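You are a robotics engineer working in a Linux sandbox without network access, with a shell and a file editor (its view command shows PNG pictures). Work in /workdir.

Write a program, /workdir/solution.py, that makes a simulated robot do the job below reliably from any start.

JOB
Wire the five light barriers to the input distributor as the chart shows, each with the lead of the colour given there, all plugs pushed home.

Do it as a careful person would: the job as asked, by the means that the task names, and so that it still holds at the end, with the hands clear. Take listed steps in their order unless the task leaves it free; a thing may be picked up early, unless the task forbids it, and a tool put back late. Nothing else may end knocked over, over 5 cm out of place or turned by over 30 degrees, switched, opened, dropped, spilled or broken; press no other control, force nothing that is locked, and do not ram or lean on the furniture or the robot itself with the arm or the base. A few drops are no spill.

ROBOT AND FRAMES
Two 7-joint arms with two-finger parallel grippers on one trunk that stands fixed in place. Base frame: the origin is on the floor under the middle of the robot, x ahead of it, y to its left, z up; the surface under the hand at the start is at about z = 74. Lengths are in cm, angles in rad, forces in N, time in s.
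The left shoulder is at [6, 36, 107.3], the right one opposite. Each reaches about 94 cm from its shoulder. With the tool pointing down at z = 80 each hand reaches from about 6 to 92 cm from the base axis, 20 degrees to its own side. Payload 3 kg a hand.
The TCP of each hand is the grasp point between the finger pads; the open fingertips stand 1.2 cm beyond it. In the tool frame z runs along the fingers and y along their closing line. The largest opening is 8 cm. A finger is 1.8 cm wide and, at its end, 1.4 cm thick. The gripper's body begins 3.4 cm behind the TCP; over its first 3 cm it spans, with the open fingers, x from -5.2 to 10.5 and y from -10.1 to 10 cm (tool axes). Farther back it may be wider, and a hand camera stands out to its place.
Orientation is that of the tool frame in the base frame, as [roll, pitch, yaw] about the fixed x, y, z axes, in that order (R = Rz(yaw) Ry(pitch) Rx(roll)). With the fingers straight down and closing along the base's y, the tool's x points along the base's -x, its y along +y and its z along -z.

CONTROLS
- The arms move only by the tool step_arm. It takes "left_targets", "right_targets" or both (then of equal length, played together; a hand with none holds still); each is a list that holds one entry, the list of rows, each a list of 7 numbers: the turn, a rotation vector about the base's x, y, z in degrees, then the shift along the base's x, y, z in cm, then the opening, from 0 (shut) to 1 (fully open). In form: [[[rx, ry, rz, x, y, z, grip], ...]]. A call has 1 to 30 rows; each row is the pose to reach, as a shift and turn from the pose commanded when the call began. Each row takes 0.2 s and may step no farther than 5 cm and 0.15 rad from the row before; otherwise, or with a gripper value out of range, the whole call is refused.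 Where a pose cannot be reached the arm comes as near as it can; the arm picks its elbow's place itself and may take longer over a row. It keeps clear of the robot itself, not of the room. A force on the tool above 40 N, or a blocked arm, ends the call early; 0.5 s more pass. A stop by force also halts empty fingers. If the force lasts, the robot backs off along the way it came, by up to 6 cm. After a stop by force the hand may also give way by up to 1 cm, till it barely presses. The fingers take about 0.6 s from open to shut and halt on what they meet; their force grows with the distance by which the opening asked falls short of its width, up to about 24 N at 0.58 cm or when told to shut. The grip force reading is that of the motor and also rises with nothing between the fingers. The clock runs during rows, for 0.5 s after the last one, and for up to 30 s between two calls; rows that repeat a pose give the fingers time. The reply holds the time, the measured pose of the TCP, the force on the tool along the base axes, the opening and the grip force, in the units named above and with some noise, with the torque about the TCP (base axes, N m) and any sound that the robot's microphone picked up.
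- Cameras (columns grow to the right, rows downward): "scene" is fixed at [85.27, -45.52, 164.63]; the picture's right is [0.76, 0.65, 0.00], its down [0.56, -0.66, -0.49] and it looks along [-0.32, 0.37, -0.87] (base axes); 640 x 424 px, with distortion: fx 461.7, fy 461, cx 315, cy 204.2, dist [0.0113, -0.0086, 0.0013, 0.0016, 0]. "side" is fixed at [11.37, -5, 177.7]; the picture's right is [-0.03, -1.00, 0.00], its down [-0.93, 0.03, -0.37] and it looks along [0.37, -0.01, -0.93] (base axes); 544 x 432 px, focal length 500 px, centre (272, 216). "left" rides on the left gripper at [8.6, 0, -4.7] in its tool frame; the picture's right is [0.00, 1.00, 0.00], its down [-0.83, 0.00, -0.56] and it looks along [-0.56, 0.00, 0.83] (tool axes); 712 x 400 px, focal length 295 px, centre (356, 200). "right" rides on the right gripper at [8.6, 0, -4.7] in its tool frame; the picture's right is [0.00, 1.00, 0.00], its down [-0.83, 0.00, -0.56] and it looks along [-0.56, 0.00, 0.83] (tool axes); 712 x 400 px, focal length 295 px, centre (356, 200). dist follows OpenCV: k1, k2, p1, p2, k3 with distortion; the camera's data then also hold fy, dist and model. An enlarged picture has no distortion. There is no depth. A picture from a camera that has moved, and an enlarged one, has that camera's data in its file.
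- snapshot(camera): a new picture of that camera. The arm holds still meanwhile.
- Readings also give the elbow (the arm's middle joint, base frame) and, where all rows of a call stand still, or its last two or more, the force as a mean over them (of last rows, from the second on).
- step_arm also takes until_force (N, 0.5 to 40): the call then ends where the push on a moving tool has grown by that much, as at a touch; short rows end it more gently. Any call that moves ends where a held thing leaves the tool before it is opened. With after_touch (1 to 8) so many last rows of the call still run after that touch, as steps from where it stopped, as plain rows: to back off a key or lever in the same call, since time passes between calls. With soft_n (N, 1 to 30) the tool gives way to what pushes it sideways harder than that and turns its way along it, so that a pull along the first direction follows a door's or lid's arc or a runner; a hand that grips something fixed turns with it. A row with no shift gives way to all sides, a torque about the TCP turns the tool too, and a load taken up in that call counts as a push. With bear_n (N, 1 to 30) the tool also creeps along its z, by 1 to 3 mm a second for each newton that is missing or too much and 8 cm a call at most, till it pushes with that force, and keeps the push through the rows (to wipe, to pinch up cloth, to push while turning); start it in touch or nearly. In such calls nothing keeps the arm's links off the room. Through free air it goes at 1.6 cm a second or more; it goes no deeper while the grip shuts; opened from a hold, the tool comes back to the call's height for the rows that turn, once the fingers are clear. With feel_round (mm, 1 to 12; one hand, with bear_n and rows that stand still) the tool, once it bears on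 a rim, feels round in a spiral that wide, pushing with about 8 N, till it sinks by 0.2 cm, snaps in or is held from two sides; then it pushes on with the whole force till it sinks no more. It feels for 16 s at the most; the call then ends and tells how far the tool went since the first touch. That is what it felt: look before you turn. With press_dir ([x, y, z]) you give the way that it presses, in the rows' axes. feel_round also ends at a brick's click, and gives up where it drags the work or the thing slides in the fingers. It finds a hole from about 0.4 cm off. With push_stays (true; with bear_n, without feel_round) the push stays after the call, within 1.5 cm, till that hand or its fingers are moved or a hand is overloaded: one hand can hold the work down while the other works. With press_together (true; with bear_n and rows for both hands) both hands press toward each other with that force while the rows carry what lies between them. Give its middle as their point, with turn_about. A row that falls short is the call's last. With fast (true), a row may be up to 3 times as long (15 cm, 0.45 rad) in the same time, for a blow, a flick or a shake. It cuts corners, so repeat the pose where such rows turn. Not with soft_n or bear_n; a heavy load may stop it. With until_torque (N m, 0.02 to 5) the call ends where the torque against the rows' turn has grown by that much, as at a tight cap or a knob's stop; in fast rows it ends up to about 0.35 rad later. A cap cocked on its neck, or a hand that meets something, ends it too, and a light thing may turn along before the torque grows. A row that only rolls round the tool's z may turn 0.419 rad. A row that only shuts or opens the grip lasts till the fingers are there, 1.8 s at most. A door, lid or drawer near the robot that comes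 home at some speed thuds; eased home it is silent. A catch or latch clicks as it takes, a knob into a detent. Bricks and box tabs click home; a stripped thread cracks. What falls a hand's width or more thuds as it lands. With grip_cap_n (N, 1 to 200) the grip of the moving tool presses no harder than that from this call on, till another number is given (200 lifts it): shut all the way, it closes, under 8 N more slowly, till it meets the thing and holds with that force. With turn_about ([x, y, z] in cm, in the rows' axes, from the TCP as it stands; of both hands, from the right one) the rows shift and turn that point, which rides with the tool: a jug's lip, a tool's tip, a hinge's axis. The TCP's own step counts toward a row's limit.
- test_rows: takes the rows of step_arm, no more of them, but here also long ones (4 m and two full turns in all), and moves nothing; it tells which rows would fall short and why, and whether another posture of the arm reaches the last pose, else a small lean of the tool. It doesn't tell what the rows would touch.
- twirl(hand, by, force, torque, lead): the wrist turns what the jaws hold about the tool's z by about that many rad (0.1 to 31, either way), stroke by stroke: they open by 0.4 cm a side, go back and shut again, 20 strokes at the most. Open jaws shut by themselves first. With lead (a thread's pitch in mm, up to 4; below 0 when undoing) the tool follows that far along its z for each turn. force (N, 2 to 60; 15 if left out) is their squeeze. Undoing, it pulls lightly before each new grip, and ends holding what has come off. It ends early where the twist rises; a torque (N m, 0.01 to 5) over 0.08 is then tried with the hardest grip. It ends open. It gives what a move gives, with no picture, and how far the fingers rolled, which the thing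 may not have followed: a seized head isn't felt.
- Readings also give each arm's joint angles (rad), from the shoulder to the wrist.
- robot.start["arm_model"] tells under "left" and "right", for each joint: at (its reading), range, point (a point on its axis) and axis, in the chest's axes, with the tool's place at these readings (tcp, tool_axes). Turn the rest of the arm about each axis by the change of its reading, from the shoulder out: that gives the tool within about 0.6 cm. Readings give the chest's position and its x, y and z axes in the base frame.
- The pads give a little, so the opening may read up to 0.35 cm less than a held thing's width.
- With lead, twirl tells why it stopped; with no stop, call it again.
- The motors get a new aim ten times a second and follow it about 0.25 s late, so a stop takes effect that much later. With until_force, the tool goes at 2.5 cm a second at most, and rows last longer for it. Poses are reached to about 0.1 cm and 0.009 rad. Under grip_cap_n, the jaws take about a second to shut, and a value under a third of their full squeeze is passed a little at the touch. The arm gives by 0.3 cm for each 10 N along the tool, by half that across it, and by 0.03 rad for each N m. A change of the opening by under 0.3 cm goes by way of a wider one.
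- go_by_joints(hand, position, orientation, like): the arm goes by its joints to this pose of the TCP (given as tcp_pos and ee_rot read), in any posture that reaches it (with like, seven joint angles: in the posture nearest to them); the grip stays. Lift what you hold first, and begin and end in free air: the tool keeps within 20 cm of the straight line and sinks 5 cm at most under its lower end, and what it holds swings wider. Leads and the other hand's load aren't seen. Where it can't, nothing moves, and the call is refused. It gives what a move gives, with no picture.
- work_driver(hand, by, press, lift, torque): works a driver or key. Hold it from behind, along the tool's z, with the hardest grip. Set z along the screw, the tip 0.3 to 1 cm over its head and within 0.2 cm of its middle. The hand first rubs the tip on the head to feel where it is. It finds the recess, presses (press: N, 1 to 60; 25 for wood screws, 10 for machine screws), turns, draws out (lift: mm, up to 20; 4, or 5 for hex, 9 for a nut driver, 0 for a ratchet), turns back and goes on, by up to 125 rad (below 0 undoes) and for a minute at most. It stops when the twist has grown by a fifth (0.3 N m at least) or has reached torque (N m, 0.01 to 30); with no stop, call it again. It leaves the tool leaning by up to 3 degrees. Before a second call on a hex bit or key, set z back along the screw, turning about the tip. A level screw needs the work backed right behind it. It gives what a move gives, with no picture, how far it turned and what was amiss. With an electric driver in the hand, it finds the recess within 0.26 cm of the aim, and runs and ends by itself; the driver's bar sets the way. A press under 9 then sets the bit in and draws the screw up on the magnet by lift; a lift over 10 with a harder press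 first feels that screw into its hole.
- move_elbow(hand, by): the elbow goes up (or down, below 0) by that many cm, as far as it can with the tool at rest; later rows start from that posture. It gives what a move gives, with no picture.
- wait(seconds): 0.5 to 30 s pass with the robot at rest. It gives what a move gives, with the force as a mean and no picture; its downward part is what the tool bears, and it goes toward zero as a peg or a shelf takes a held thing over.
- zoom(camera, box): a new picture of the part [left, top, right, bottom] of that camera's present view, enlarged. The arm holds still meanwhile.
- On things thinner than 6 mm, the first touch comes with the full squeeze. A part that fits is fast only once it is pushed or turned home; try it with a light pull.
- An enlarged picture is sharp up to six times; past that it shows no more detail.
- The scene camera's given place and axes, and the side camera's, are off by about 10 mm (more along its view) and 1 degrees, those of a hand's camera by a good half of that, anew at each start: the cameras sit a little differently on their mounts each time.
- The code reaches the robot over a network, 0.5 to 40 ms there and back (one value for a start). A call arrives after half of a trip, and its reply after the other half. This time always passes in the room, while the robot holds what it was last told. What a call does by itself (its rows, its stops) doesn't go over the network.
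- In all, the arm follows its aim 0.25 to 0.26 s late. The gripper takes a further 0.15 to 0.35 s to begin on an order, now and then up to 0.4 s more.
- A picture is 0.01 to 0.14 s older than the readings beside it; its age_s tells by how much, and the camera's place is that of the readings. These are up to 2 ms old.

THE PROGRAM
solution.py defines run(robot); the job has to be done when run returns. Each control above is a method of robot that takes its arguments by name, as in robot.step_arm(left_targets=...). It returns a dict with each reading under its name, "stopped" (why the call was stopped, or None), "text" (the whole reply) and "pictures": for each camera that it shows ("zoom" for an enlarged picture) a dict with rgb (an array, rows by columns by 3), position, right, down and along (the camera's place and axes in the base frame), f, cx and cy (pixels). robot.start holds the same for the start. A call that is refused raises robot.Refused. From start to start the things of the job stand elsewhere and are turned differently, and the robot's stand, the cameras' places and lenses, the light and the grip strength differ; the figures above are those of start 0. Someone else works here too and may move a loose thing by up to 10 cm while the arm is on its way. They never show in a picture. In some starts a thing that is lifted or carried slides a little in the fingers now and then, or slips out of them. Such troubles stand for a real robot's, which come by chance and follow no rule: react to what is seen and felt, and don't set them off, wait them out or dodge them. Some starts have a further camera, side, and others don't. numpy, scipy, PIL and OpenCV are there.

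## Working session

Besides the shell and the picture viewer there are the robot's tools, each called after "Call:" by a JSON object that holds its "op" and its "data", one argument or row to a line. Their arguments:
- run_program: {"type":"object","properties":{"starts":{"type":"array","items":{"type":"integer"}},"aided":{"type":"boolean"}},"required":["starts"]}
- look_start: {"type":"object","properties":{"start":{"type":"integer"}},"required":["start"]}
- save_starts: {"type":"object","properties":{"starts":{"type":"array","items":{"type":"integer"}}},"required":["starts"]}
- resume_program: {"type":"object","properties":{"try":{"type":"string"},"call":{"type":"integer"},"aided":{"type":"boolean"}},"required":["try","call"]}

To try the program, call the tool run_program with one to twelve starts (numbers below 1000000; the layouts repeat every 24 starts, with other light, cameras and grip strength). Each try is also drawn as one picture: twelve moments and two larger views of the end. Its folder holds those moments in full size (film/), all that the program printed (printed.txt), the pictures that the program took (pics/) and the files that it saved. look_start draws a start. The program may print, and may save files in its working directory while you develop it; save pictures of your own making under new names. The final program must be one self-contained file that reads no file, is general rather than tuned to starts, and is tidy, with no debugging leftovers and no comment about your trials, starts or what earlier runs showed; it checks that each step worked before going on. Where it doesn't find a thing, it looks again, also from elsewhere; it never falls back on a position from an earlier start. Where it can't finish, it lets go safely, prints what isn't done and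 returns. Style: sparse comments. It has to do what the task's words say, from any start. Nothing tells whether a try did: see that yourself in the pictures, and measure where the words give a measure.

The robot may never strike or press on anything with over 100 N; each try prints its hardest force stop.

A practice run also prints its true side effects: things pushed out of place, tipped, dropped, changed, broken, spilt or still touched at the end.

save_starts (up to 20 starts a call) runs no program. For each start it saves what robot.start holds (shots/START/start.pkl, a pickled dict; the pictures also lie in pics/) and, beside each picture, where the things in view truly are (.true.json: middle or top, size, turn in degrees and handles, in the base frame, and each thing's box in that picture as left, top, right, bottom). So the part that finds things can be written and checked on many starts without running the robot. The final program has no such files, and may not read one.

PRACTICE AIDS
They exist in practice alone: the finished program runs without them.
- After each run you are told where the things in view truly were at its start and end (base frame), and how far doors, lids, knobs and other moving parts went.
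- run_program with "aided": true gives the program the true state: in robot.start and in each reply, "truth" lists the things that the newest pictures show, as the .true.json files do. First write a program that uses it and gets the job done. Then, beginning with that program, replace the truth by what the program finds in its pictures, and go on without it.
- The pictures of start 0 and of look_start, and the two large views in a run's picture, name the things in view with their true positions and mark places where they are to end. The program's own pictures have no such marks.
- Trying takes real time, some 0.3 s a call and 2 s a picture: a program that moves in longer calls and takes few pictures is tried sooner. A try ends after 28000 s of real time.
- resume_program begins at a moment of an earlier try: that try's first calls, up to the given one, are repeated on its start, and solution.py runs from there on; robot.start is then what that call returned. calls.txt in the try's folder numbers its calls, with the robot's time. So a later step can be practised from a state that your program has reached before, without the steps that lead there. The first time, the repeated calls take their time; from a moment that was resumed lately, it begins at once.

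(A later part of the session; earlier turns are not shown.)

```bash
cd /workdir && sed -n 1340,1771p solution.py
```

```text
# ---------------------------------------------------------------- the job

TRAVEL_HEIGHT = 10.0
HOME_GAP = 0.22
MOST_STEPS = 60
# Yaw, pitch, roll and distance of the views from which the sockets and the cameras' mounts are measured.
MEASURING_VIEWS = ((0, -15, 0, 30), (28, -8, 0, 23), (0, 0, 16, 22), (-28, -8, 0, 23), (0, 4, -16, 22), (0, -15, 0, 20))
# Inward, outward, height and pitch of the hands for a look at the leads; later ones are for a second look.
SURVEY_VIEWS = ((-20, 22, 34, 10), (-17, 30, 27, 18), (-22, 15, 28, 4))


class Job:
    def __init__(self, robot):
        self.arms = Arms(robot)
        self.bench = self.layout = None
        self.sockets = {}
        self.seated, self.proud, self.spoilt, self.held = [], [], [], []
        self.attempts = collections.Counter()

    def bench_pose(self, hand, inward, outward, height, pitch=0.0):
        return Pose(self.bench.world([inward, SIDE[hand] * outward, height]), self.bench.yaw, pitch)

    def look_from(self, poses):
        self.arms.move_both({hand: [pose] for hand, pose in poses.items()}, rest=2)
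        return {hand: self.arms.look(hand) for hand in poses}

    def find_devices(self):
        """Both rows of sockets, each under the name of the hand on its side, and the barriers' hand."""
        rows = {}
        for ahead, aside, height in ((50, -3, 102), (42, -3, 108), (58, -3, 104), (48, 8, 108), (48, -14, 108)):
            views = self.look_from({hand: Pose([ahead, aside + 16 * SIDE[hand], height], 0, -14) for hand in HANDS})
            for blue, hands in ((True, HANDS), (False, HANDS[::-1])):
                for hand in hands:
                    rows[blue] = rows.get(blue) or find_row(views[hand], blue)
            if all(rows.values()):
                blue_left = bool(rows[True].centre[1] > rows[False].centre[1])
                return {'left': rows[blue_left], 'right': rows[not blue_left]}, HANDS[not blue_left]
        raise Mishap('the light barriers and the distributor were not both found')

    def measure_devices(self, rows):
        """Measures the sockets and the cameras' mounts together; returns each row's sockets by number."""
        arms, sightings, numbered = self.arms, [], dict.fromkeys(HANDS)
        arms.bench = Bench(rows)
        for count, (yaw, pitch, roll, distance) in enumerate(MEASURING_VIEWS * 2, 1):
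            views = self.look_from({hand: viewing_pose(row.centre, distance, row.yaw + yaw, pitch, roll)
                                    for hand, row in rows.items()})
            for hand, index in itertools.product(HANDS, range(5)):
                pixel = ring_pixel(views[hand], rows[hand], rows[hand].sockets[index])
                if pixel is not None:
                    sightings.append((hand, views[hand].picture, index, pixel))
            rows, arms.mounts, error = adjust(sightings, rows, arms.mounts)
            if count < len(MEASURING_VIEWS) or error > 0.4:
                continue
            for hand, row in rows.items():
                if numbered[hand] is None:
                    labels = box_corners(row.centre, turn('z', row.yaw), [0], (-3 * row.pitch, 3 * row.pitch), (-2, 4))
                    numbered[hand] = read_labels(arms.look_closely(hand, views[hand], labels), row)
            if (all(order is not None for order in numbered.values())
                    and all(sum(sighting[0] == hand for sighting in sightings) >= 22 for hand in HANDS)):
                self.bench = Bench(rows)
                return {hand: rows[hand].sockets[numbered[hand]] for hand in HANDS}
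        raise Mishap('the sockets could not be measured and their labels read')

    def read_wiring(self):
        bench = self.bench
        board = grid(bench.world([13, 0, 0]), bench.axes @ [0.47, 0, 0.88], np.arange(36, -9, -0.07),
                     bench.axes[:, 1], np.arange(30, -30, -0.07))
        for place in ((-10, 14, 42, -18), (-5, 15, 46, -8), (-16, 16, 36, -26)):
            for hand, view in self.look_from({hand: self.bench_pose(hand, *place) for hand in HANDS}).items():
                zoomed = self.arms.look_closely(hand, view, board[60:-60:20, 40:-40:20])
                wiring = read_chart(zoomed, board) or read_chart(view, board)
                if wiring:
                    return wiring
        raise Mishap('the wiring chart could not be read')

    def prepare(self):
        rows, barrier_hand = self.find_devices()
        numbered = self.measure_devices(rows)
        for colour, (barrier, port) in self.read_wiring().items():
            self.sockets[colour] = {}
            for hand, row in self.bench.rows.items():
                index, letter = (barrier, 'B') if hand == barrier_hand else (port, 'X')
                self.sockets[colour][hand] = Socket(f'{letter}{index + 1}', hand, colour, numbered[hand][index],
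                                                    row.inward)

    def survey(self):
        views = []
        self.arms.grip = dict.fromkeys(HANDS, 1.0)
        for place in SURVEY_VIEWS:
            views += self.look_from({hand: self.bench_pose(hand, *place) for hand in HANDS}).values()
            self.layout = Layout(self.bench, views, self.seated, self.spoilt)
            if not self.layout.missing():
                break
        return views

    def look_down_on(self, hand, point):
        """A view from as straight above the point as the arm allows, which shows raised cables in their true place."""
        inward, leftward, _ = self.bench.local(point)
        for back, pitch in itertools.product((0, 3, 6, 10, 15), (18, 12)):
            camera = self.bench.world([np.clip(inward, -27, -4) - back, np.clip(leftward, -38, 35), 20])
            angles = np.array([self.bench.yaw, pitch - 1.5 * back, 0])
            pose = Pose(camera - tool_axes(angles) @ CAMERA_PLACE, *angles)
            if arm_strain(hand, pose.place, angles)[0] < np.inf:
                break
        self.bring(hand, pose, within=3.0)
        return self.arms.look(hand)

    def choose_step(self):
        """Plans from a survey, then again with close looks at unseen plugs and at what the best step would grasp."""
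        views, studied = self.survey(), []
        while True:
            self.layout.guess_missing()
            handled = {colour for colour, _, _ in self.attempts}
            step = min(possible_steps(self.layout, self.sockets, handled), default=None,
                       key=lambda step: step.cost + 3 * self.attempts[step.key])
            looks = [(step.grasp.hand, step.grasp.plug.middle)] if step else []
            looks += [(self.bench.hand_for(plug.middle), plug.middle) for plug in self.layout.unseen]
            looks = [look for look in looks if all(flat_distance(look[1], place) > 4 for place in studied)]
            if not looks or len(studied) > 5:
                return step
            studied.append(looks[0][1])
            views.append(self.look_down_on(*looks[0]))
            self.layout = Layout(self.bench, views, self.seated, self.spoilt)

    def holds(self, grasp):
        least, most = (0.08, 0.75) if grasp.on_cable else (1.05, 1.75)
        return self.arms.grip[grasp.hand] == 0 and least < self.arms.opening(grasp.hand) < most

    def carry(self, grasp, *goals, step=3.0, **options):
        """Moves what the hand holds; once leads are plugged in, a snag ends the move."""
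        self.arms.reach(grasp.hand, *goals, step=step, **({'until_force': 5} if self.seated else {}), **options)
        if not self.holds(grasp):
            raise Mishap('the lead slipped out of the fingers')

    def bring(self, hand, *goals, within=0.3):
        """Takes one hand to its work and the other, unless it holds something, out of the way."""
        other = other_hand(hand)
        parking = {other: [self.bench_pose(other, -24, 33, 32)]} if self.arms.grip[other] else {}
        self.arms.move_both({hand: goals, **parking}, rest=1)
        self.arms.reach(hand, goals[-1], within=within)

    def lower(self, hand, pose):
        """Comes down gently on the pose; returns by how much something kept the hand above it."""
        arms = self.arms
        arms.reach(hand, pose.shifted(np.clip(arms.pose(hand).place[2] - pose.place[2], 1, 2) * UP), within=0.08)
        slowing = [pose.shifted(height * UP) for height in (0.65, 0.45, 0.3, 0.2, 0.1, 0.04, 0)]
        touched = arms.move(hand, *slowing, step=0.3, until_force=4)
        if not touched and arms.pose(hand).place[2] > pose.place[2] + 0.07:
            touched = arms.move(hand, pose, step=0.05, until_force=4)
        if touched:
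            arms.move(hand, arms.pose(hand).shifted(0.06 * UP))
        return arms.pose(hand).place[2] - pose.place[2]

    def straddle(self, grasp):
        """Lowers the open fingers to the grasp, raking aside cables that they land on."""
        arms, hand, pose = self.arms, grasp.hand, grasp.taking_pose()
        wide = np.array([grasp.opening + 3])
        room = clearances(self.bench, self.bench.heights, pose.place[None], pose.angles[None], wide)[1] > 0
        for last in (False, False, False, True):
            short = self.lower(hand, pose)
            if grasp.depth + short < (1.17 if grasp.on_cable else 1.12):
                grasp.depth += short
                return
            if last or grasp.on_cable or not room:
                raise Mishap('the fingers landed on something')
            arms.open_slowly(hand, wide[0], bear_n=3)
            arms.move(hand, pose.shifted(max(short + 0.6, 1.35) * UP))
            arms.set_opening(hand, grasp.opening)

    def pick(self, grasp):
        arms, hand, plug = self.arms, grasp.hand, grasp.plug
        hover = grasp.taking_pose().raised_to(TRAVEL_HEIGHT)
        arms.grip[hand] = grasp.opening / MAX_OPENING
        self.bring(hand, hover.raised_to(TRAVEL_HEIGHT + 3), hover)
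        if grasp.tangled:
            # The fingers go in shut and part the cables as they open.
            arms.set_opening(hand, 0.1)
            self.lower(hand, grasp.taking_pose().shifted(1.35 * UP))
            arms.set_opening(hand, grasp.opening)
        elif plug.quality:
            seen = Matcher(Evidence(arms.look(hand), self.bench), plug).fit(plug, step=0.3)
            if seen.quality < 0.45 * plug.quality or math.dist(seen.middle, plug.middle) > 1.0:
                raise Mishap(f'the {plug.colour} plug is no longer where it was')
        self.straddle(grasp)
        arms.set_opening(hand, 0)
        if not self.holds(grasp):
            raise Mishap('the fingers did not close on the lead')
        if arms.opening(hand) > 1.47 and not grasp.tangled:
            raise Mishap('the fingers caught more than the plug')
        self.held.append(grasp)

    def let_go(self, hand, opening=2.6):
        arms = self.arms
        if arms.grip[hand] == 0:
            arms.set_opening(hand, opening)
        pose = arms.pose(hand)
        if pose.place[2] < TABLE + TRAVEL_HEIGHT + 3:
            arms.move(hand, pose.raised_to(TRAVEL_HEIGHT + 4), step=2.5)

    def lift(self, grasp):
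        here = self.arms.pose(grasp.hand)
        if here.place[2] < TABLE + TRAVEL_HEIGHT - 1:
            self.carry(grasp, here.raised_to(TRAVEL_HEIGHT), step=2.0)

    def lay_down(self, grasp, pose):
        """Comes down nose first, which draws the cable straight."""
        self.lift(grasp)
        self.carry(grasp, grasp.short_of(pose, 4).raised_to(TRAVEL_HEIGHT))
        self.carry(grasp, pose.shifted(2 * UP), step=1.5)
        self.lower(grasp.hand, pose)

    def slide(self, grasp, pose):
        """Moves a plug out from among cables, close over the table so that none is lifted with it."""
        here = self.arms.pose(grasp.hand)
        height = here.place[2] - TABLE + 0.6
        self.carry(grasp, here.raised_to(height), pose.raised_to(height), step=1.0)
        self.arms.move(grasp.hand, pose, step=0.1, until_force=4)

    def drag(self, grasp, tow):
        yaw, pitch, roll = self.arms.pose(grasp.hand).angles
        bearings = yaw_of(np.array([tow.start, tow.end]) - SHOULDERS[grasp.hand])
        start, end = (Pose(place, np.clip(yaw, bearing - 95, bearing + 95), pitch, roll)
                      for place, bearing in zip((tow.start, tow.end), bearings))
        self.lift(grasp)
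        self.carry(grasp, start.raised_to(max(TRAVEL_HEIGHT, start.place[2] - TABLE)), start)
        self.carry(grasp, end, step=1.5)

    def pull(self, grasp, tow):
        """Drags a plug by its cable, and lets that go slack so that it doesn't catch on a finger."""
        self.drag(grasp, tow)
        here = self.arms.pose(grasp.hand)
        self.arms.move(grasp.hand, here.shifted(3 * tow.plug.direction).raised_to(5), step=1.0, until_force=4)

    def spread(self, first, tow):
        """Drags the lead's other plug into the open, takes that with the other hand and puts the lead down straight."""
        arms, hand = self.arms, other_hand(first.hand)
        self.drag(first, tow)
        taut, expected = arms.pose(first.hand), tow.plug
        for higher in (0, 3):
            self.carry(first, taut.shifted(higher * UP), taut.shifted((higher - 4) * UP), step=1.5)
            seen = Layout(self.bench, [self.look_down_on(hand, expected.middle)], self.seated)
            towed = min((plug for plug in seen.loose if plug.colour == first.plug.colour), default=None,
                        key=lambda plug: flat_distance(plug.middle, expected.middle))
            second, expected = towed and plug_grasp(seen, hand, towed), towed or expected
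            if second and not second.tangled:
                break
        first.refuge = plan_laying(self.layout, first, expected, first.hand)[0]
        if not second:
            raise Mishap(f'the other {first.plug.colour} plug did not come free')
        self.pick(second)
        if second.tangled:
            self.slide(second, second.short_of(arms.pose(hand), 4))
        self.lift(second)
        poses = dict(zip(self.held, plan_spreading(self.layout, self.held)))
        arms.move_both({grasp.hand: [grasp.short_of(pose, 3).raised_to(14)] for grasp, pose in poses.items()}, step=2.5)
        if arms.reply['stopped'] or not all(map(self.holds, poses)):
            raise Mishap('the lead was not carried across')
        arms.move_both({grasp.hand: [pose.shifted(2 * UP)] for grasp, pose in poses.items()}, step=1.5)
        for grasp, pose in poses.items():
            self.lower(grasp.hand, pose)

    def push_home(self, grasp, socket, force):
        """Feels the held plug into its socket from just before it; returns how far it sank after the first touch."""
        arms, hand, home = self.arms, grasp.hand, grasp.seating_pose(socket)
        arms.sounds.discard('snap')
        arms.move(hand, home.shifted(-0.3 * socket.direction), step=0.2, until_force=2)
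        touch = arms.pose(hand).place
        arms.stay(hand, 4, bear_n=force, feel_round=6, press_dir=socket.direction.tolist())
        if 'snap' not in arms.sounds and (home.place - arms.pose(hand).place) @ socket.direction < 0.6:
            arms.stay(hand, 8, bear_n=19, press_dir=socket.direction.tolist())
        return (arms.pose(hand).place - touch) @ socket.direction

    def seat(self, grasp, socket):
        def before(distance):
            return grasp.short_of(grasp.seating_pose(socket), NOSE_LENGTH + distance)

        arms, hand, pitch, depth = self.arms, grasp.hand, grasp.pitch, grasp.depth
        self.lift(grasp)
        self.carry(grasp, before(11).raised_to(TRAVEL_HEIGHT))
        self.carry(grasp, before(2.6).raised_to(TRAVEL_HEIGHT - 2), before(2.6), step=2.0)
        for force in (15, 17, 18):
            self.carry(grasp, before(1.1), within=0.06, step=0.7)
            sank = self.push_home(grasp, socket, force)
            if 'snap' in arms.sounds and self.holds(grasp):
                self.seated.append(socket)
                return
            here = arms.pose(hand)
            arms.move(hand, grasp.short_of(here, 2), step=0.5, until_force=14)
            if sank > 0.3:
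                # A tilted plug jams. If its tip was where it should be, its rear must be held too high.
                tip_rise = grasp.seating_pose(socket).place[2] - here.place[2]
                rear_rise = 0.45 * (abs(tip_rise) < 0.25)
                grasp.depth -= rear_rise
                grasp.pitch = min(grasp.pitch + math.degrees((tip_rise - rear_rise) / grasp.along), pitch + 12, 8)
        self.carry(grasp, before(4))
        grasp.pitch, grasp.depth = pitch, depth
        grasp.refuge = plan_laying(self.layout, grasp, self.layout.other_end(grasp.plug), hand)[0]
        raise Mishap(f'the {socket.colour} plug did not snap into {socket.name}')

    def press_in(self, hand, socket, gap):
        """Takes hold of a plug that stands in its socket and pushes it as far as it goes."""
        arms = self.arms
        grasp = seated_grasp(hand, socket.moved(-gap))
        pose = grasp.taking_pose()
        arms.grip[hand] = grasp.opening / MAX_OPENING
        self.bring(hand, pose.shifted(-4 * socket.direction).raised_to(TRAVEL_HEIGHT + 2), pose.shifted(3 * UP))
        if self.lower(hand, pose) < 0.4:
            arms.set_opening(hand, 0)
            if self.holds(grasp):
                arms.stay(hand, 10, bear_n=15, press_dir=socket.direction.tolist())
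        self.let_go(hand)

    def unplug(self, grasp, refuge):
        grasp.refuge = refuge
        self.seated.remove(grasp.plug)
        self.attempts[grasp.plug.colour, grasp.hand, 'seat'] += 3
        self.arms.reach(grasp.hand, grasp.short_of(self.arms.pose(grasp.hand), 3), step=0.4)

    def perform(self, step):
        """Tells whether the step went as planned."""
        grasp, self.held = step.grasp, []
        try:
            self.pick(grasp)
            if grasp.plug in self.seated:
                self.unplug(grasp, step.pose)
            if step.socket:
                self.seat(grasp, step.socket)
            elif step.pose:
                (self.slide if grasp.tangled else self.lay_down)(grasp, step.pose)
            elif grasp.on_cable:
                self.pull(grasp, step.tow)
            else:
                self.spread(grasp, step.tow)
            return True
        except Mishap as mishap:
            print(f'Trying again: {mishap}.')
            self.spoilt.append(grasp.taking_pose())
            for held in reversed(self.held):
                self.put_back(held)
            return False
        finally:
            self.attempts[step.key] += 1
            for hand in HANDS:
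                self.let_go(hand)
            if self.seated and step.socket not in self.seated:
                for hand in HANDS:
                    self.come_clear(hand)

    def come_clear(self, hand):
        """Rises by feel; if a cable hangs on a finger, goes down again and tips it off."""
        arms, low = self.arms, self.arms.pose(hand)
        for swing, roll in itertools.product((0, 50, -50), (25, -25)):
            if not arms.move(hand, low.raised_to(32), until_force=3):
                return
            arms.move(hand, low, Pose(low.place, low.angles[0] + swing, 0, roll), low, until_force=8)

    def put_back(self, grasp):
        """Lays what the hand still holds in its refuge, or where it came from, or failing that straight down."""
        arms, hand = self.arms, grasp.hand
        if all(held.hand == hand for held in self.held):
            self.let_go(other_hand(hand))
        try:
            if self.holds(grasp) and arms.pose(hand).place[2] > TABLE + 3:
                self.bring(hand, arms.pose(hand))
                self.lay_down(grasp, grasp.refuge or grasp.taking_pose().shifted(0.1 * UP))
        except Mishap:
            if self.holds(grasp):
                arms.move(hand, arms.pose(hand).raised_to(2.0), step=0.3, until_force=4)
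        self.let_go(hand)

    def gaps(self):
        """For each hand and socket that shows its plug, how far that stands out from home."""
        self.arms.grip, gaps = dict.fromkeys(HANDS, 1.0), {}
        for back, aside in ((2, 0), (4, 3), (1, -2)):
            views = self.look_from({hand: Pose(row.centre + self.bench.axes @ [-back, aside, 17], row.yaw)
                                    for hand, row in self.bench.rows.items()})
            for hand, view in views.items():
                evidence = Evidence(view, self.bench)
                for socket in (sockets[hand] for sockets in self.sockets.values()):
                    if (gap := gap_at(evidence, socket)) is not None:
                        gaps.setdefault((hand, socket), gap)
            if {socket for _, socket in gaps} >= set(self.seated):
                break
        return gaps

    def inspect(self):
        """Finds which plugs are in their sockets, presses in those that may not be home and tells if all ten are."""
        for last in (False, False, True):
            gaps = self.gaps()
            self.proud = [(hand, socket, gap) for (hand, socket), gap in gaps.items()
                          if gap > HOME_GAP or socket not in self.seated]
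            self.seated = [socket for _, socket in gaps]
            self.arms.sounds.clear()
            if last or not self.proud:
                break
            for hand, socket, gap in self.proud:
                self.press_in(hand, socket, gap)
        return len(self.seated) == 10 and not self.proud

    def wire(self):
        idle = 0
        for _ in range(MOST_STEPS):
            try:
                step = len(self.seated) < 10 and self.choose_step()
                smooth = step and self.perform(step) and 'pop' not in self.arms.sounds
                idle = 0 if step else idle + 1
                if not smooth and self.inspect() or idle > 3:
                    return
            except Mishap as mishap:
                print(f'Trying again: {mishap}.')
                for hand in HANDS:
                    self.let_go(hand)

    def finish(self):
        for hand in HANDS:
            self.let_go(hand)
        if self.bench:
            self.arms.move_both({hand: [self.bench_pose(hand, -22, 26, 30)] for hand in HANDS})
        home = set(self.seated) - {socket for _, socket, _ in self.proud}
        undone = [f'{socket.colour} lead to {socket.name}' for sockets in self.sockets.values()
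                  for socket in sockets.values() if socket not in home]
        print('All ten plugs are home.' if len(home) == 10 else f'Not done: {", ".join(undone) or "all wiring"}.')


def run(robot):
    job = Job(robot)
    try:
        job.prepare()
        job.wire()
    except (Mishap, robot.Refused) as reason:
        print(f'Stopped: {reason}.')
    job.finish()
```

Call:
{"op": "run_program", "data": {
  "starts": [100,101,102,103,104,105,106,107,108,109,110,111],
  "aided": false
}}

```text
start 100: the program ran to its end; ended at 699 s after 413 calls; force stops 0; side effects: none; picture: runs/028_start100/film.png
truly, at the start (base frame, cm): yellow lead middle [68.6, 7.7, 74.4]; yellow plug middle [64.1, 35.0, 74.7], turned 6.0 degrees; yellow plug middle [73.8, -19.5, 74.7], turned -172.0 degrees; green lead middle [71.6, -3.3, 74.3]; green plug middle [74.2, 24.2, 74.7], turned -9.0 degrees; green plug middle [68.5, -30.9, 74.7], turned 171.0 degrees; blue lead middle [53.5, 6.9, 74.5]; blue plug middle [57.8, 34.2, 74.7], turned 173.0 degrees; blue plug middle [50.2, -20.3, 74.7], turned -6.0 degrees; red lead middle [60.4, -9.4, 74.3]; red plug middle [61.5, 18.2, 74.7], turned -2.0 degrees; red plug middle [59.1, -37.0, 74.7], turned 178.0 degrees; black lead middle [52.0, -12.9, 74.3]; black plug middle [53.3, 14.6, 74.7], turned -8.0 degrees; black plug middle [50.2, -40.5, 74.7], turned 177.0 degrees
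truly, at the end (base frame, cm): yellow lead middle [62.0, 0.5, 76.2]; yellow plug middle [73.7, 19.0, 78.2], turned -90.0 degrees; yellow plug middle [73.6, -14.2, 78.2], turned 87.0 degrees; green lead middle [62.6, -3.7, 75.7]; green plug middle [73.7, 14.0, 78.2], turned 89.0 degrees; green plug middle [73.6, -22.6, 78.2], turned 93.0 degrees; blue lead middle [60.1, -3.1, 75.8]; blue plug middle [73.6, 9.0, 78.2], turned -91.0 degrees; blue plug middle [73.6, -10.0, 78.2], turned 89.0 degrees; red lead middle [62.0, -8.7, 75.8]; red plug middle [73.6, 4.0, 78.2], turned -90.0 degrees; red plug middle [73.6, -26.8, 78.2], turned -89.0 degrees; black lead middle [59.2, -10.3, 76.0]; black plug middle [73.6, -1.0, 78.2], turned -91.0 degrees; black plug middle [73.6, -18.4, 78.2], turned -68.0 degrees
All ten plugs are home.

start 101: the program ran to its end; ended at 708 s after 408 calls; force stops 0; side effects: none; picture: runs/028_start101/film.png
truly, at the start (base frame, cm): yellow lead middle [64.4, -9.8, 74.3]; yellow plug middle [65.4, 17.8, 74.7], turned -9.0 degrees; yellow plug middle [65.1, -37.4, 74.7], turned 179.0 degrees; green lead middle [67.6, 4.9, 74.3]; green plug middle [69.5, 32.3, 74.7], turned -8.0 degrees; green plug middle [66.2, -22.5, 74.7], turned -175.0 degrees; blue lead middle [49.9, -3.7, 74.3]; blue plug middle [50.6, 23.9, 74.7], turned -2.0 degrees; blue plug middle [48.8, -31.3, 74.7], turned 178.0 degrees; red lead middle [69.4, -1.6, 74.4]; red plug middle [63.2, 25.0, 74.7], turned 5.0 degrees; red plug middle [69.6, -27.6, 74.7], turned 152.0 degrees; black lead middle [58.1, 8.1, 74.3]; black plug middle [60.8, 35.6, 74.7], turned -6.0 degrees; black plug middle [55.1, -19.4, 74.7], turned 174.0 degrees
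truly, at the end (base frame, cm): yellow lead middle [62.5, 5.3, 75.9]; yellow plug middle [73.7, 24.0, 78.2], turned -90.0 degrees; yellow plug middle [73.6, -9.2, 78.2], turned 84.0 degrees; green lead middle [62.2, 0.1, 76.0]; green plug middle [73.6, 19.0, 78.1], turned -89.0 degrees; green plug middle [73.6, -17.6, 78.2], turned -90.0 degrees; blue lead middle [60.3, 0.8, 75.9]; blue plug middle [73.6, 14.0, 78.2], turned -85.0 degrees; blue plug middle [73.6, -5.0, 78.2], turned -93.0 degrees; red lead middle [62.0, -4.8, 75.5]; red plug middle [73.6, 9.0, 78.2], turned 90.0 degrees; red plug middle [73.6, -21.8, 78.3], turned 84.0 degrees; black lead middle [60.4, -1.5, 75.8]; black plug middle [73.6, 4.0, 78.2], turned -90.0 degrees; black plug middle [73.6, -13.4, 78.2], turned -89.0 degrees
All ten plugs are home.

start 102: the program ran to its end; ended at 847 s after 506 calls; force stops 0; side effects: none; picture: runs/028_start102/film.png
truly, at the start (base frame, cm): yellow lead middle [56.2, 5.2, 74.3]; yellow plug middle [51.5, 32.4, 74.7], turned 9.0 degrees; yellow plug middle [60.4, -22.1, 74.7], turned -176.0 degrees; green lead middle [56.5, -15.6, 74.4]; green plug middle [58.5, 11.6, 74.7], turned 0.0 degrees; green plug middle [56.1, -43.0, 74.7], turned 177.0 degrees; blue lead middle [41.7, 4.8, 74.4]; blue plug middle [44.8, 32.2, 74.7], turned -7.0 degrees; blue plug middle [38.3, -22.6, 74.7], turned 173.0 degrees; red lead middle [50.6, -3.6, 74.3]; red plug middle [50.3, 24.0, 74.7], turned 0.0 degrees; red plug middle [50.6, -31.3, 74.7], turned -180.0 degrees; black lead middle [41.5, -1.4, 74.3]; black plug middle [38.2, 26.1, 74.7], turned 7.0 degrees; black plug middle [44.5, -28.9, 74.7], turned -173.0 degrees
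truly, at the end (base frame, cm): yellow lead middle [52.3, 0.6, 75.6]; yellow plug middle [63.6, 19.0, 78.2], turned -91.0 degrees; yellow plug middle [63.6, -14.2, 78.2], turned -92.0 degrees; green lead middle [55.0, -6.0, 75.9]; green plug middle [63.6, 14.0, 78.2], turned 91.0 degrees; green plug middle [63.7, -22.6, 78.2], turned 90.0 degrees; blue lead middle [49.5, -2.3, 75.7]; blue plug middle [63.6, 9.0, 78.2], turned -90.0 degrees; blue plug middle [63.6, -10.0, 78.2], turned -91.0 degrees; red lead middle [52.2, -8.4, 75.9]; red plug middle [63.6, 4.0, 78.2], turned -96.0 degrees; red plug middle [63.6, -26.8, 78.2], turned -90.0 degrees; black lead middle [50.2, -6.2, 75.8]; black plug middle [63.6, -1.0, 78.2], turned -95.0 degrees; black plug middle [63.6, -18.4, 78.2], turned 92.0 degrees
All ten plugs are home.

start 103: the program ran to its end; ended at 700 s after 417 calls; force stops 0; side effects: none; picture: runs/028_start103/film.png
truly, at the start (base frame, cm): yellow lead middle [57.3, 6.8, 74.3]; yellow plug middle [58.2, 34.4, 74.7], turned -2.0 degrees; yellow plug middle [56.5, -20.8, 74.7], turned -180.0 degrees; green lead middle [64.2, -4.3, 74.4]; green plug middle [70.5, 22.6, 74.7], turned -20.0 degrees; green plug middle [57.5, -31.1, 74.7], turned 162.0 degrees; blue lead middle [56.0, 5.9, 74.4]; blue plug middle [50.3, 32.9, 74.7], turned -169.0 degrees; blue plug middle [64.1, -20.3, 74.7], turned 24.0 degrees; red lead middle [69.5, -12.0, 74.3]; red plug middle [73.4, 15.3, 74.7], turned 165.0 degrees; red plug middle [68.0, -39.7, 74.7], turned -3.0 degrees; black lead middle [54.6, -7.1, 74.3]; black plug middle [56.3, 20.5, 74.7], turned -12.0 degrees; black plug middle [54.9, -34.7, 74.7], turned -179.0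 degrees
truly, at the end (base frame, cm): yellow lead middle [61.5, 6.9, 75.8]; yellow plug middle [73.7, 24.0, 78.2], turned -90.0 degrees; yellow plug middle [73.6, -9.2, 78.2], turned -91.0 degrees; green lead middle [62.4, 0.4, 76.2]; green plug middle [73.7, 19.0, 78.2], turned -92.0 degrees; green plug middle [73.6, -17.6, 78.2], turned 93.0 degrees; blue lead middle [59.3, 4.9, 75.9]; blue plug middle [73.6, 14.0, 78.2], turned -94.0 degrees; blue plug middle [73.6, -5.0, 78.2], turned 92.0 degrees; red lead middle [61.1, -6.3, 75.7]; red plug middle [73.6, 9.0, 78.2], turned 89.0 degrees; red plug middle [73.6, -21.8, 78.2], turned 89.0 degrees; black lead middle [59.2, -4.7, 76.2]; black plug middle [73.6, 4.0, 78.2], turned 89.0 degrees; black plug middle [73.6, -13.4, 78.2], turned 89.0 degrees
All ten plugs are home.

start 104: the program ran to its end; ended at 839 s after 492 calls; force stops 0; side effects: none; picture: runs/028_start104/film.png
truly, at the start (base frame, cm): yellow lead middle [58.9, 6.8, 74.3]; yellow plug middle [57.5, 34.4, 74.7], turned 3.0 degrees; yellow plug middle [60.0, -20.8, 74.7], turned -177.0 degrees; green lead middle [71.6, -4.1, 74.3]; green plug middle [74.2, 23.4, 74.7], turned -6.0 degrees; green plug middle [71.3, -31.7, 74.7], turned -175.0 degrees; blue lead middle [54.9, 9.1, 74.3]; blue plug middle [53.6, 36.7, 74.7], turned 2.0 degrees; blue plug middle [55.8, -18.5, 74.7], turned -178.0 degrees; red lead middle [70.3, 8.4, 74.4]; red plug middle [68.7, 36.0, 74.7], turned -176.0 degrees; red plug middle [72.8, -19.0, 74.7], turned 3.0 degrees; black lead middle [64.8, -1.2, 74.3]; black plug middle [63.6, 26.4, 74.7], turned 2.0 degrees; black plug middle [65.8, -28.8, 74.7], turned -178.0 degrees
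truly, at the end (base frame, cm): yellow lead middle [62.3, 5.4, 75.9]; yellow plug middle [73.6, 24.0, 78.2], turned -90.0 degrees; yellow plug middle [73.6, -9.2, 78.2], turned -90.0 degrees; green lead middle [62.2, 0.1, 76.2]; green plug middle [73.6, 19.0, 78.2], turned -91.0 degrees; green plug middle [73.6, -17.6, 78.2], turned -90.0 degrees; blue lead middle [60.2, 0.9, 76.0]; blue plug middle [73.7, 14.0, 78.2], turned -90.0 degrees; blue plug middle [73.6, -5.0, 78.2], turned -91.0 degrees; red lead middle [61.5, -5.1, 75.9]; red plug middle [73.7, 9.0, 78.2], turned -90.0 degrees; red plug middle [73.6, -21.8, 78.2], turned -89.0 degrees; black lead middle [61.9, -4.5, 75.9]; black plug middle [73.6, 4.0, 78.2], turned -91.0 degrees; black plug middle [73.5, -13.4, 78.2], turned -89.0 degrees
All ten plugs are home.

start 105: the program ran to its end; ended at 889 s after 514 calls; force stops 0; side effects: none; picture: runs/028_start105/film.png
truly, at the start (base frame, cm): yellow lead middle [54.5, -19.0, 74.3]; yellow plug middle [53.8, 8.6, 74.7], turned 175.0 degrees; yellow plug middle [54.9, -46.7, 74.7], turned -4.0 degrees; green lead middle [65.0, -20.9, 74.3]; green plug middle [64.0, 6.7, 74.7], turned 2.0 degrees; green plug middle [65.7, -48.6, 74.7], turned -178.0 degrees; blue lead middle [48.1, -10.4, 74.3]; blue plug middle [43.9, 16.9, 74.7], turned 12.0 degrees; blue plug middle [48.7, -38.0, 74.7], turned 173.0 degrees; red lead middle [54.9, -22.4, 74.4]; red plug middle [60.0, 4.6, 74.7], turned -12.0 degrees; red plug middle [47.9, -49.1, 74.7], turned 167.0 degrees; black lead middle [52.0, -10.7, 74.5]; black plug middle [56.8, 16.2, 74.7], turned -9.0 degrees; black plug middle [46.9, -37.6, 74.7], turned 176.0 degrees
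truly, at the end (base frame, cm): yellow lead middle [56.5, -3.6, 75.8]; yellow plug middle [68.6, 14.0, 78.2], turned -90.0 degrees; yellow plug middle [68.6, -19.2, 78.2], turned 88.0 degrees; green lead middle [57.7, -8.6, 76.2]; green plug middle [68.6, 9.0, 78.2], turned 96.0 degrees; green plug middle [68.6, -27.6, 78.2], turned -92.0 degrees; blue lead middle [55.6, -9.3, 75.8]; blue plug middle [68.6, 4.0, 78.1], turned 88.0 degrees; blue plug middle [68.6, -15.0, 78.2], turned 90.0 degrees; red lead middle [57.7, -15.4, 75.9]; red plug middle [68.6, -1.0, 78.2], turned 84.0 degrees; red plug middle [68.6, -31.8, 78.2], turned -93.0 degrees; black lead middle [56.8, -9.7, 75.6]; black plug middle [68.6, -6.0, 78.2], turned 88.0 degrees; black plug middle [68.6, -23.4, 78.2], turned 91.0 degrees
Trying again: the fingers caught more than the plug.
All ten plugs are home.

start 106: the program ran to its end; ended at 649 s after 379 calls; force stops 0; side effects: none; picture: runs/028_start106/film.png
truly, at the start (base frame, cm): yellow lead middle [58.6, -3.7, 74.3]; yellow plug middle [58.3, 24.0, 74.7], turned 0.0 degrees; yellow plug middle [58.6, -31.3, 74.7], turned -180.0 degrees; green lead middle [65.4, -11.1, 74.3]; green plug middle [65.2, 16.6, 74.7], turned 0.0 degrees; green plug middle [65.1, -38.7, 74.7], turned 178.0 degrees; blue lead middle [53.4, 8.7, 74.4]; blue plug middle [55.1, 36.2, 74.7], turned -4.0 degrees; blue plug middle [51.0, -18.8, 74.7], turned 176.0 degrees; red lead middle [68.0, 0.0, 74.3]; red plug middle [70.9, 27.5, 74.7], turned -6.0 degrees; red plug middle [61.9, -26.8, 74.7], turned 158.0 degrees; black lead middle [53.4, -0.1, 74.3]; black plug middle [51.3, 27.4, 74.7], turned 4.0 degrees; black plug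 middle [55.1, -27.7, 74.7], turned -176.0 degrees
truly, at the end (base frame, cm): yellow lead middle [62.7, 5.0, 75.8]; yellow plug middle [73.7, 24.0, 78.2], turned -89.0 degrees; yellow plug middle [73.6, -9.2, 78.2], turned -91.0 degrees; green lead middle [63.0, -0.7, 75.8]; green plug middle [73.6, 19.0, 78.2], turned -90.0 degrees; green plug middle [73.6, -17.6, 78.2], turned -90.0 degrees; blue lead middle [59.4, 3.4, 75.6]; blue plug middle [73.6, 14.0, 78.2], turned -96.0 degrees; blue plug middle [73.6, -5.0, 78.2], turned -95.0 degrees; red lead middle [63.6, -3.1, 75.5]; red plug middle [73.6, 9.0, 78.2], turned -91.0 degrees; red plug middle [73.6, -21.8, 78.2], turned -91.0 degrees; black lead middle [59.7, -1.7, 76.1]; black plug middle [73.6, 4.0, 78.2], turned -89.0 degrees; black plug middle [73.6, -13.4, 78.2], turned -91.0 degrees
Trying again: the fingers caught more than the plug.
All ten plugs are home.

start 107: the program ran to its end; ended at 666 s after 393 calls; force stops 0; side effects: none; picture: runs/028_start107/film.png
truly, at the start (base frame, cm): yellow lead middle [61.9, 4.7, 74.3]; yellow plug middle [65.0, 32.2, 74.7], turned -7.0 degrees; yellow plug middle [58.5, -22.7, 74.7], turned 173.0 degrees; green lead middle [71.4, -7.9, 74.3]; green plug middle [70.7, 19.7, 74.7], turned 1.0 degrees; green plug middle [71.8, -35.6, 74.7], turned -179.0 degrees; blue lead middle [49.8, -3.4, 74.3]; blue plug middle [50.0, 24.2, 74.7], turned -1.0 degrees; blue plug middle [49.3, -31.1, 74.7], turned 179.0 degrees; red lead middle [66.2, -15.8, 74.3]; red plug middle [65.2, 11.8, 74.7], turned 2.0 degrees; red plug middle [66.8, -43.5, 74.7], turned -178.0 degrees; black lead middle [56.2, -16.5, 74.3]; black plug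 middle [54.5, 11.1, 74.7], turned 3.0 degrees; black plug middle [57.5, -44.1, 74.7], turned -177.0 degrees
truly, at the end (base frame, cm): yellow lead middle [61.5, 1.8, 75.8]; yellow plug middle [73.7, 19.0, 78.2], turned -90.0 degrees; yellow plug middle [73.6, -14.2, 78.2], turned -92.0 degrees; green lead middle [62.5, -4.8, 75.9]; green plug middle [73.7, 14.0, 78.2], turned -90.0 degrees; green plug middle [73.6, -22.6, 78.2], turned -90.0 degrees; blue lead middle [60.2, -4.1, 75.9]; blue plug middle [73.7, 9.0, 78.2], turned -89.0 degrees; blue plug middle [73.6, -10.0, 78.2], turned -89.0 degrees; red lead middle [62.3, -9.5, 75.7]; red plug middle [73.6, 4.0, 78.2], turned -92.0 degrees; red plug middle [73.6, -26.8, 78.2], turned -90.0 degrees; black lead middle [59.3, -9.3, 76.0]; black plug middle [73.6, -1.0, 78.2], turned 100.0 degrees; black plug middle [73.6, -18.4, 78.2], turned -88.0 degrees
All ten plugs are home.

start 108: the program ran to its end; ended at 679 s after 397 calls; force stops 0; side effects: none; picture: runs/028_start108/film.png
truly, at the start (base frame, cm): yellow lead middle [63.3, 1.4, 74.3]; yellow plug middle [62.7, 29.1, 74.7], turned 1.0 degrees; yellow plug middle [63.5, -26.2, 74.7], turned -179.0 degrees; green lead middle [74.0, -15.7, 74.3]; green plug middle [73.2, 11.7, 74.7], turned 1.0 degrees; green plug middle [74.2, -43.3, 74.7], turned -179.0 degrees; blue lead middle [54.8, 1.4, 74.3]; blue plug middle [54.2, 29.0, 74.7], turned 1.0 degrees; blue plug middle [55.0, -26.3, 74.7], turned -179.0 degrees; red lead middle [73.5, -14.7, 74.4]; red plug middle [68.3, 12.5, 74.7], turned 7.0 degrees; red plug middle [78.8, -41.8, 74.7], turned -172.0 degrees; black lead middle [61.4, -11.3, 74.3]; black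 plug middle [58.7, 16.2, 74.7], turned 5.0 degrees; black plug middle [63.8, -38.8, 74.7], turned -175.0 degrees
truly, at the end (base frame, cm): yellow lead middle [66.8, 1.4, 75.9]; yellow plug middle [78.6, 19.0, 78.2], turned -90.0 degrees; yellow plug middle [78.6, -14.2, 78.2], turned -90.0 degrees; green lead middle [67.2, -4.4, 76.0]; green plug middle [78.6, 14.0, 78.2], turned 78.0 degrees; green plug middle [78.6, -22.6, 78.2], turned -89.0 degrees; blue lead middle [64.3, -1.4, 75.9]; blue plug middle [78.6, 9.0, 78.2], turned -89.0 degrees; blue plug middle [78.6, -10.0, 78.2], turned -93.0 degrees; red lead middle [66.2, -11.8, 75.6]; red plug middle [78.6, 4.0, 78.2], turned -89.0 degrees; red plug middle [78.6, -26.8, 78.2], turned -90.0 degrees; black lead middle [64.2, -9.6, 75.9]; black plug middle [78.6, -1.0, 78.2], turned -91.0 degrees; black plug middle [78.7, -18.4, 78.2], turned -90.0 degrees
All ten plugs are home.

start 109: the program ran to its end; ended at 754 s after 441 calls; force stops 0; side effects: none; picture: runs/028_start109/film.png
truly, at the start (base frame, cm): yellow lead middle [49.9, 8.0, 74.3]; yellow plug middle [50.5, 35.5, 74.7], turned -3.0 degrees; yellow plug middle [49.6, -19.3, 74.7], turned 168.0 degrees; green lead middle [59.9, 5.9, 74.4]; green plug middle [65.0, 32.5, 74.7], turned -1.0 degrees; green plug middle [55.8, -21.0, 74.7], turned 173.0 degrees; blue lead middle [41.8, 7.4, 74.3]; blue plug middle [41.4, 35.1, 74.7], turned 0.0 degrees; blue plug middle [41.8, -20.2, 74.7], turned -180.0 degrees; red lead middle [61.1, -8.5, 74.3]; red plug middle [59.8, 18.9, 74.7], turned -1.0 degrees; red plug middle [60.4, -36.1, 74.7], turned 179.0 degrees; black lead middle [48.7, 1.3, 74.4]; black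 plug middle [51.7, 28.4, 74.7], turned 2.0 degrees; black plug middle [47.7, -25.7, 74.7], turned -171.0 degrees; wiring chart middle [86.3, -1.5, 87.3], turned -96.0 degrees
truly, at the end (base frame, cm): yellow lead middle [52.6, 4.9, 75.9]; yellow plug middle [63.7, 24.0, 78.2], turned -90.0 degrees; yellow plug middle [63.6, -9.2, 78.2], turned -94.0 degrees; green lead middle [52.1, 0.8, 76.3]; green plug middle [63.6, 19.0, 78.2], turned -91.0 degrees; green plug middle [63.6, -17.6, 78.2], turned -85.0 degrees; blue lead middle [49.8, 1.4, 76.1]; blue plug middle [63.6, 14.0, 78.2], turned -90.0 degrees; blue plug middle [63.6, -5.0, 78.2], turned -91.0 degrees; red lead middle [52.0, -4.0, 76.0]; red plug middle [63.6, 9.0, 78.2], turned -91.0 degrees; red plug middle [63.6, -21.8, 78.2], turned -90.0 degrees; black lead middle [51.6, 0.1, 76.2]; black plug middle [63.6, 4.0, 78.2], turned 90.0 degrees; black plug middle [63.6, -13.4, 78.2], turned -90.0 degrees
All ten plugs are home.

start 110: the program ran to its end; ended at 736 s after 437 calls; force stops 0; side effects: none; picture: runs/028_start110/film.png
truly, at the start (base frame, cm): yellow lead middle [64.9, -20.9, 74.4]; yellow plug middle [66.6, 6.6, 74.7], turned -5.0 degrees; yellow plug middle [61.7, -48.3, 74.7], turned 168.0 degrees; green lead middle [67.3, -2.6, 74.4]; green plug middle [69.1, 24.9, 74.7], turned -5.0 degrees; green plug middle [64.9, -30.1, 74.7], turned 174.0 degrees; blue lead middle [49.6, -3.2, 74.3]; blue plug middle [52.4, 24.3, 74.7], turned -6.0 degrees; blue plug middle [46.4, -30.7, 74.7], turned 174.0 degrees; red lead middle [63.1, -10.3, 74.3]; red plug middle [64.7, 17.2, 74.7], turned -3.0 degrees; red plug middle [55.9, -36.6, 74.7],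 turned 151.0 degrees; black lead middle [55.1, -10.1, 74.3]; black plug middle [59.2, 17.2, 74.7], turned -9.0 degrees; black plug middle [50.6, -37.4, 74.7], turned 171.0 degrees
truly, at the end (base frame, cm): yellow lead middle [58.1, -4.4, 75.9]; yellow plug middle [68.6, 14.0, 78.2], turned -91.0 degrees; yellow plug middle [68.6, -19.2, 78.2], turned -91.0 degrees; green lead middle [60.1, -7.9, 75.7]; green plug middle [68.6, 9.0, 78.2], turned 92.0 degrees; green plug middle [68.6, -27.6, 78.2], turned 91.0 degrees; blue lead middle [54.4, -6.5, 75.8]; blue plug middle [68.6, 4.0, 78.2], turned -88.0 degrees; blue plug middle [68.6, -15.0, 78.2], turned -110.0 degrees; red lead middle [56.1, -15.2, 76.2]; red plug middle [68.7, -1.0, 78.2], turned -90.0 degrees; red plug middle [68.6, -31.8, 78.2], turned 90.0 degrees; black lead middle [56.5, -11.0, 75.7]; black plug middle [68.6, -6.0, 78.2], turned -95.0 degrees; black plug middle [68.6, -23.4, 78.2], turned 94.0 degrees
Trying again: the fingers did not close on the lead.
All ten plugs are home.

start 111: the program ran to its end; ended at 743 s after 426 calls; force stops 0; side effects: none; picture: runs/028_start111/film.png
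truly, at the start (base frame, cm): yellow lead middle [70.5, 1.3, 74.5]; yellow plug middle [64.2, 28.2, 74.7], turned -170.0 degrees; yellow plug middle [76.9, -25.4, 74.7], turned 3.0 degrees; green lead middle [71.5, -20.5, 74.3]; green plug middle [73.0, 6.8, 74.7], turned 9.0 degrees; green plug middle [68.6, -47.9, 74.7], turned 174.0 degrees; blue lead middle [55.3, -2.5, 74.3]; blue plug middle [55.8, 25.2, 74.7], turned -1.0 degrees; blue plug middle [54.5, -30.1, 74.7], turned 179.0 degrees; red lead middle [66.1, -17.7, 74.3]; red plug middle [66.7, 9.9, 74.7], turned 0.0 degrees; red plug middle [64.8, -45.3, 74.7], turned 178.0 degrees; black lead middle [66.1, 0.8, 74.3]; black plug middle [70.2, 28.0, 74.7], turned -1.0 degrees; black plug middle [61.0, -26.3, 74.7], turned 170.0 degrees
truly, at the end (base frame, cm): yellow lead middle [67.1, -4.6, 76.2]; yellow plug middle [78.6, 14.0, 78.2], turned -89.0 degrees; yellow plug middle [78.6, -19.2, 78.2], turned -89.0 degrees; green lead middle [69.8, -9.2, 75.3]; green plug middle [78.6, 9.0, 78.2], turned -89.0 degrees; green plug middle [78.6, -27.6, 78.2], turned -91.0 degrees; blue lead middle [65.0, -8.3, 75.7]; blue plug middle [78.6, 4.0, 78.2], turned -89.0 degrees; blue plug middle [78.6, -15.0, 78.2], turned -91.0 degrees; red lead middle [67.1, -14.0, 75.6]; red plug middle [78.6, -1.0, 78.2], turned -94.0 degrees; red plug middle [78.6, -31.8, 78.2], turned -91.0 degrees; black lead middle [67.2, -9.7, 76.0]; black plug middle [78.6, -6.0, 78.2], turned -90.0 degrees; black plug middle [78.6, -23.4, 78.2], turned 84.0 degrees
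All ten plugs are home.
```

```bash
cd /workdir && ls runs/028_start104 && head -c 1500 runs/028_start104/calls.txt; echo; for d in runs/028_*; do echo "$d: $(grep -ciE 'thud' $d/calls.txt) thud, $(grep -ciE 'snap' $d/calls.txt) snap, $(grep -ciE 'pop' $d/calls.txt) pop, $(grep -ciE 'slid|slip|left the' $d/calls.txt) slip"; cat $d/printed.txt; done
```

```text
calls.txt
film
film.png
pics
printed.txt
solution.py
1 1.9 s step_arm
2 1.9 s snapshot
3 1.9 s snapshot
4 3.8 s step_arm
5 3.8 s snapshot
6 3.9 s snapshot
7 5.9 s step_arm
8 5.9 s snapshot
9 5.9 s snapshot
10 8.0 s step_arm
11 8.0 s snapshot
12 8.0 s snapshot
13 10.1 s step_arm
14 10.1 s snapshot
15 10.1 s snapshot
16 12.2 s step_arm
17 12.2 s snapshot
18 12.2 s snapshot
19 14.1 s step_arm
20 14.1 s snapshot
21 14.1 s snapshot
22 14.3 s zoom
23 14.3 s zoom
24 16.9 s step_arm
25 16.9 s snapshot
26 16.9 s snapshot
27 16.9 s zoom
28 18.7 s step_arm
29 18.7 s snapshot
30 18.7 s snapshot
31 21.5 s step_arm
32 21.5 s snapshot
33 21.6 s snapshot
34 25.5 s step_arm
35 25.5 s snapshot
36 25.5 s snapshot
37 31.8 s step_arm
38 32.5 s step_arm
39 32.5 s snapshot
40 38.7 s step_arm
41 40.1 s step_arm
42 40.1 s snapshot
43 47.5 s step_arm
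44 48.2 s step_arm
45 48.2 s snapshot
46 49.2 s step_arm
47 52.0 s step_arm
48 53.0 s step_arm
49 54.5 s step_arm
50 55.5 s step_arm
51 57.0 s step_arm
52 57.7 s step_arm
53 60.4 s step_arm
54 61.5 s step_arm
55 63.2 s step_arm
56 66.7 s step_arm
57 66.7 s snapshot
58 66.7 s snapshot
59 69.3 s step_arm
60 69.3 s snapshot
61 69.3 s snapshot
62 72.9 s step_arm
63 72.9 s snapshot
64 72.9 s snapshot
65 78.1 s step_arm
66 78.8 s step_arm
67 78.8 s snapshot
68 85.1 s step_arm
69 85.8 s step_arm
70 85.8 s snapshot
71 93.2 s step_arm
72 93.9 s step_arm
73 93.9 s snapshot
74 94.9 s step_arm
75 95.7 s step_arm
76 98.4 s step_arm
77 99.5 s step_arm
78 101.0 s step_arm
79 101.7 s step_arm
80 103.4 s step_arm
81 104.1 s
runs/028_start100: 0 thud, 78 snap, 0 pop, 0 slip
All ten plugs are home.
runs/028_start101: 0 thud, 84 snap, 0 pop, 0 slip
All ten plugs are home.
runs/028_start102: 0 thud, 95 snap, 0 pop, 0 slip
All ten plugs are home.
runs/028_start103: 0 thud, 82 snap, 0 pop, 0 slip
All ten plugs are home.
runs/028_start104: 0 thud, 110 snap, 0 pop, 0 slip
All ten plugs are home.
runs/028_start105: 0 thud, 95 snap, 0 pop, 0 slip
Trying again: the fingers caught more than the plug.
All ten plugs are home.
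runs/028_start106: 0 thud, 79 snap, 0 pop, 0 slip
Trying again: the fingers caught more than the plug.
All ten plugs are home.
runs/028_start107: 0 thud, 78 snap, 0 pop, 0 slip
All ten plugs are home.
runs/028_start108: 0 thud, 80 snap, 0 pop, 0 slip
All ten plugs are home.
runs/028_start109: 0 thud, 82 snap, 0 pop, 0 slip
All ten plugs are home.
runs/028_start110: 0 thud, 84 snap, 0 pop, 0 slip
Trying again: the fingers did not close on the lead.
All ten plugs are home.
runs/028_start111: 0 thud, 82 snap, 0 pop, 0 slip
All ten plugs are home.
```

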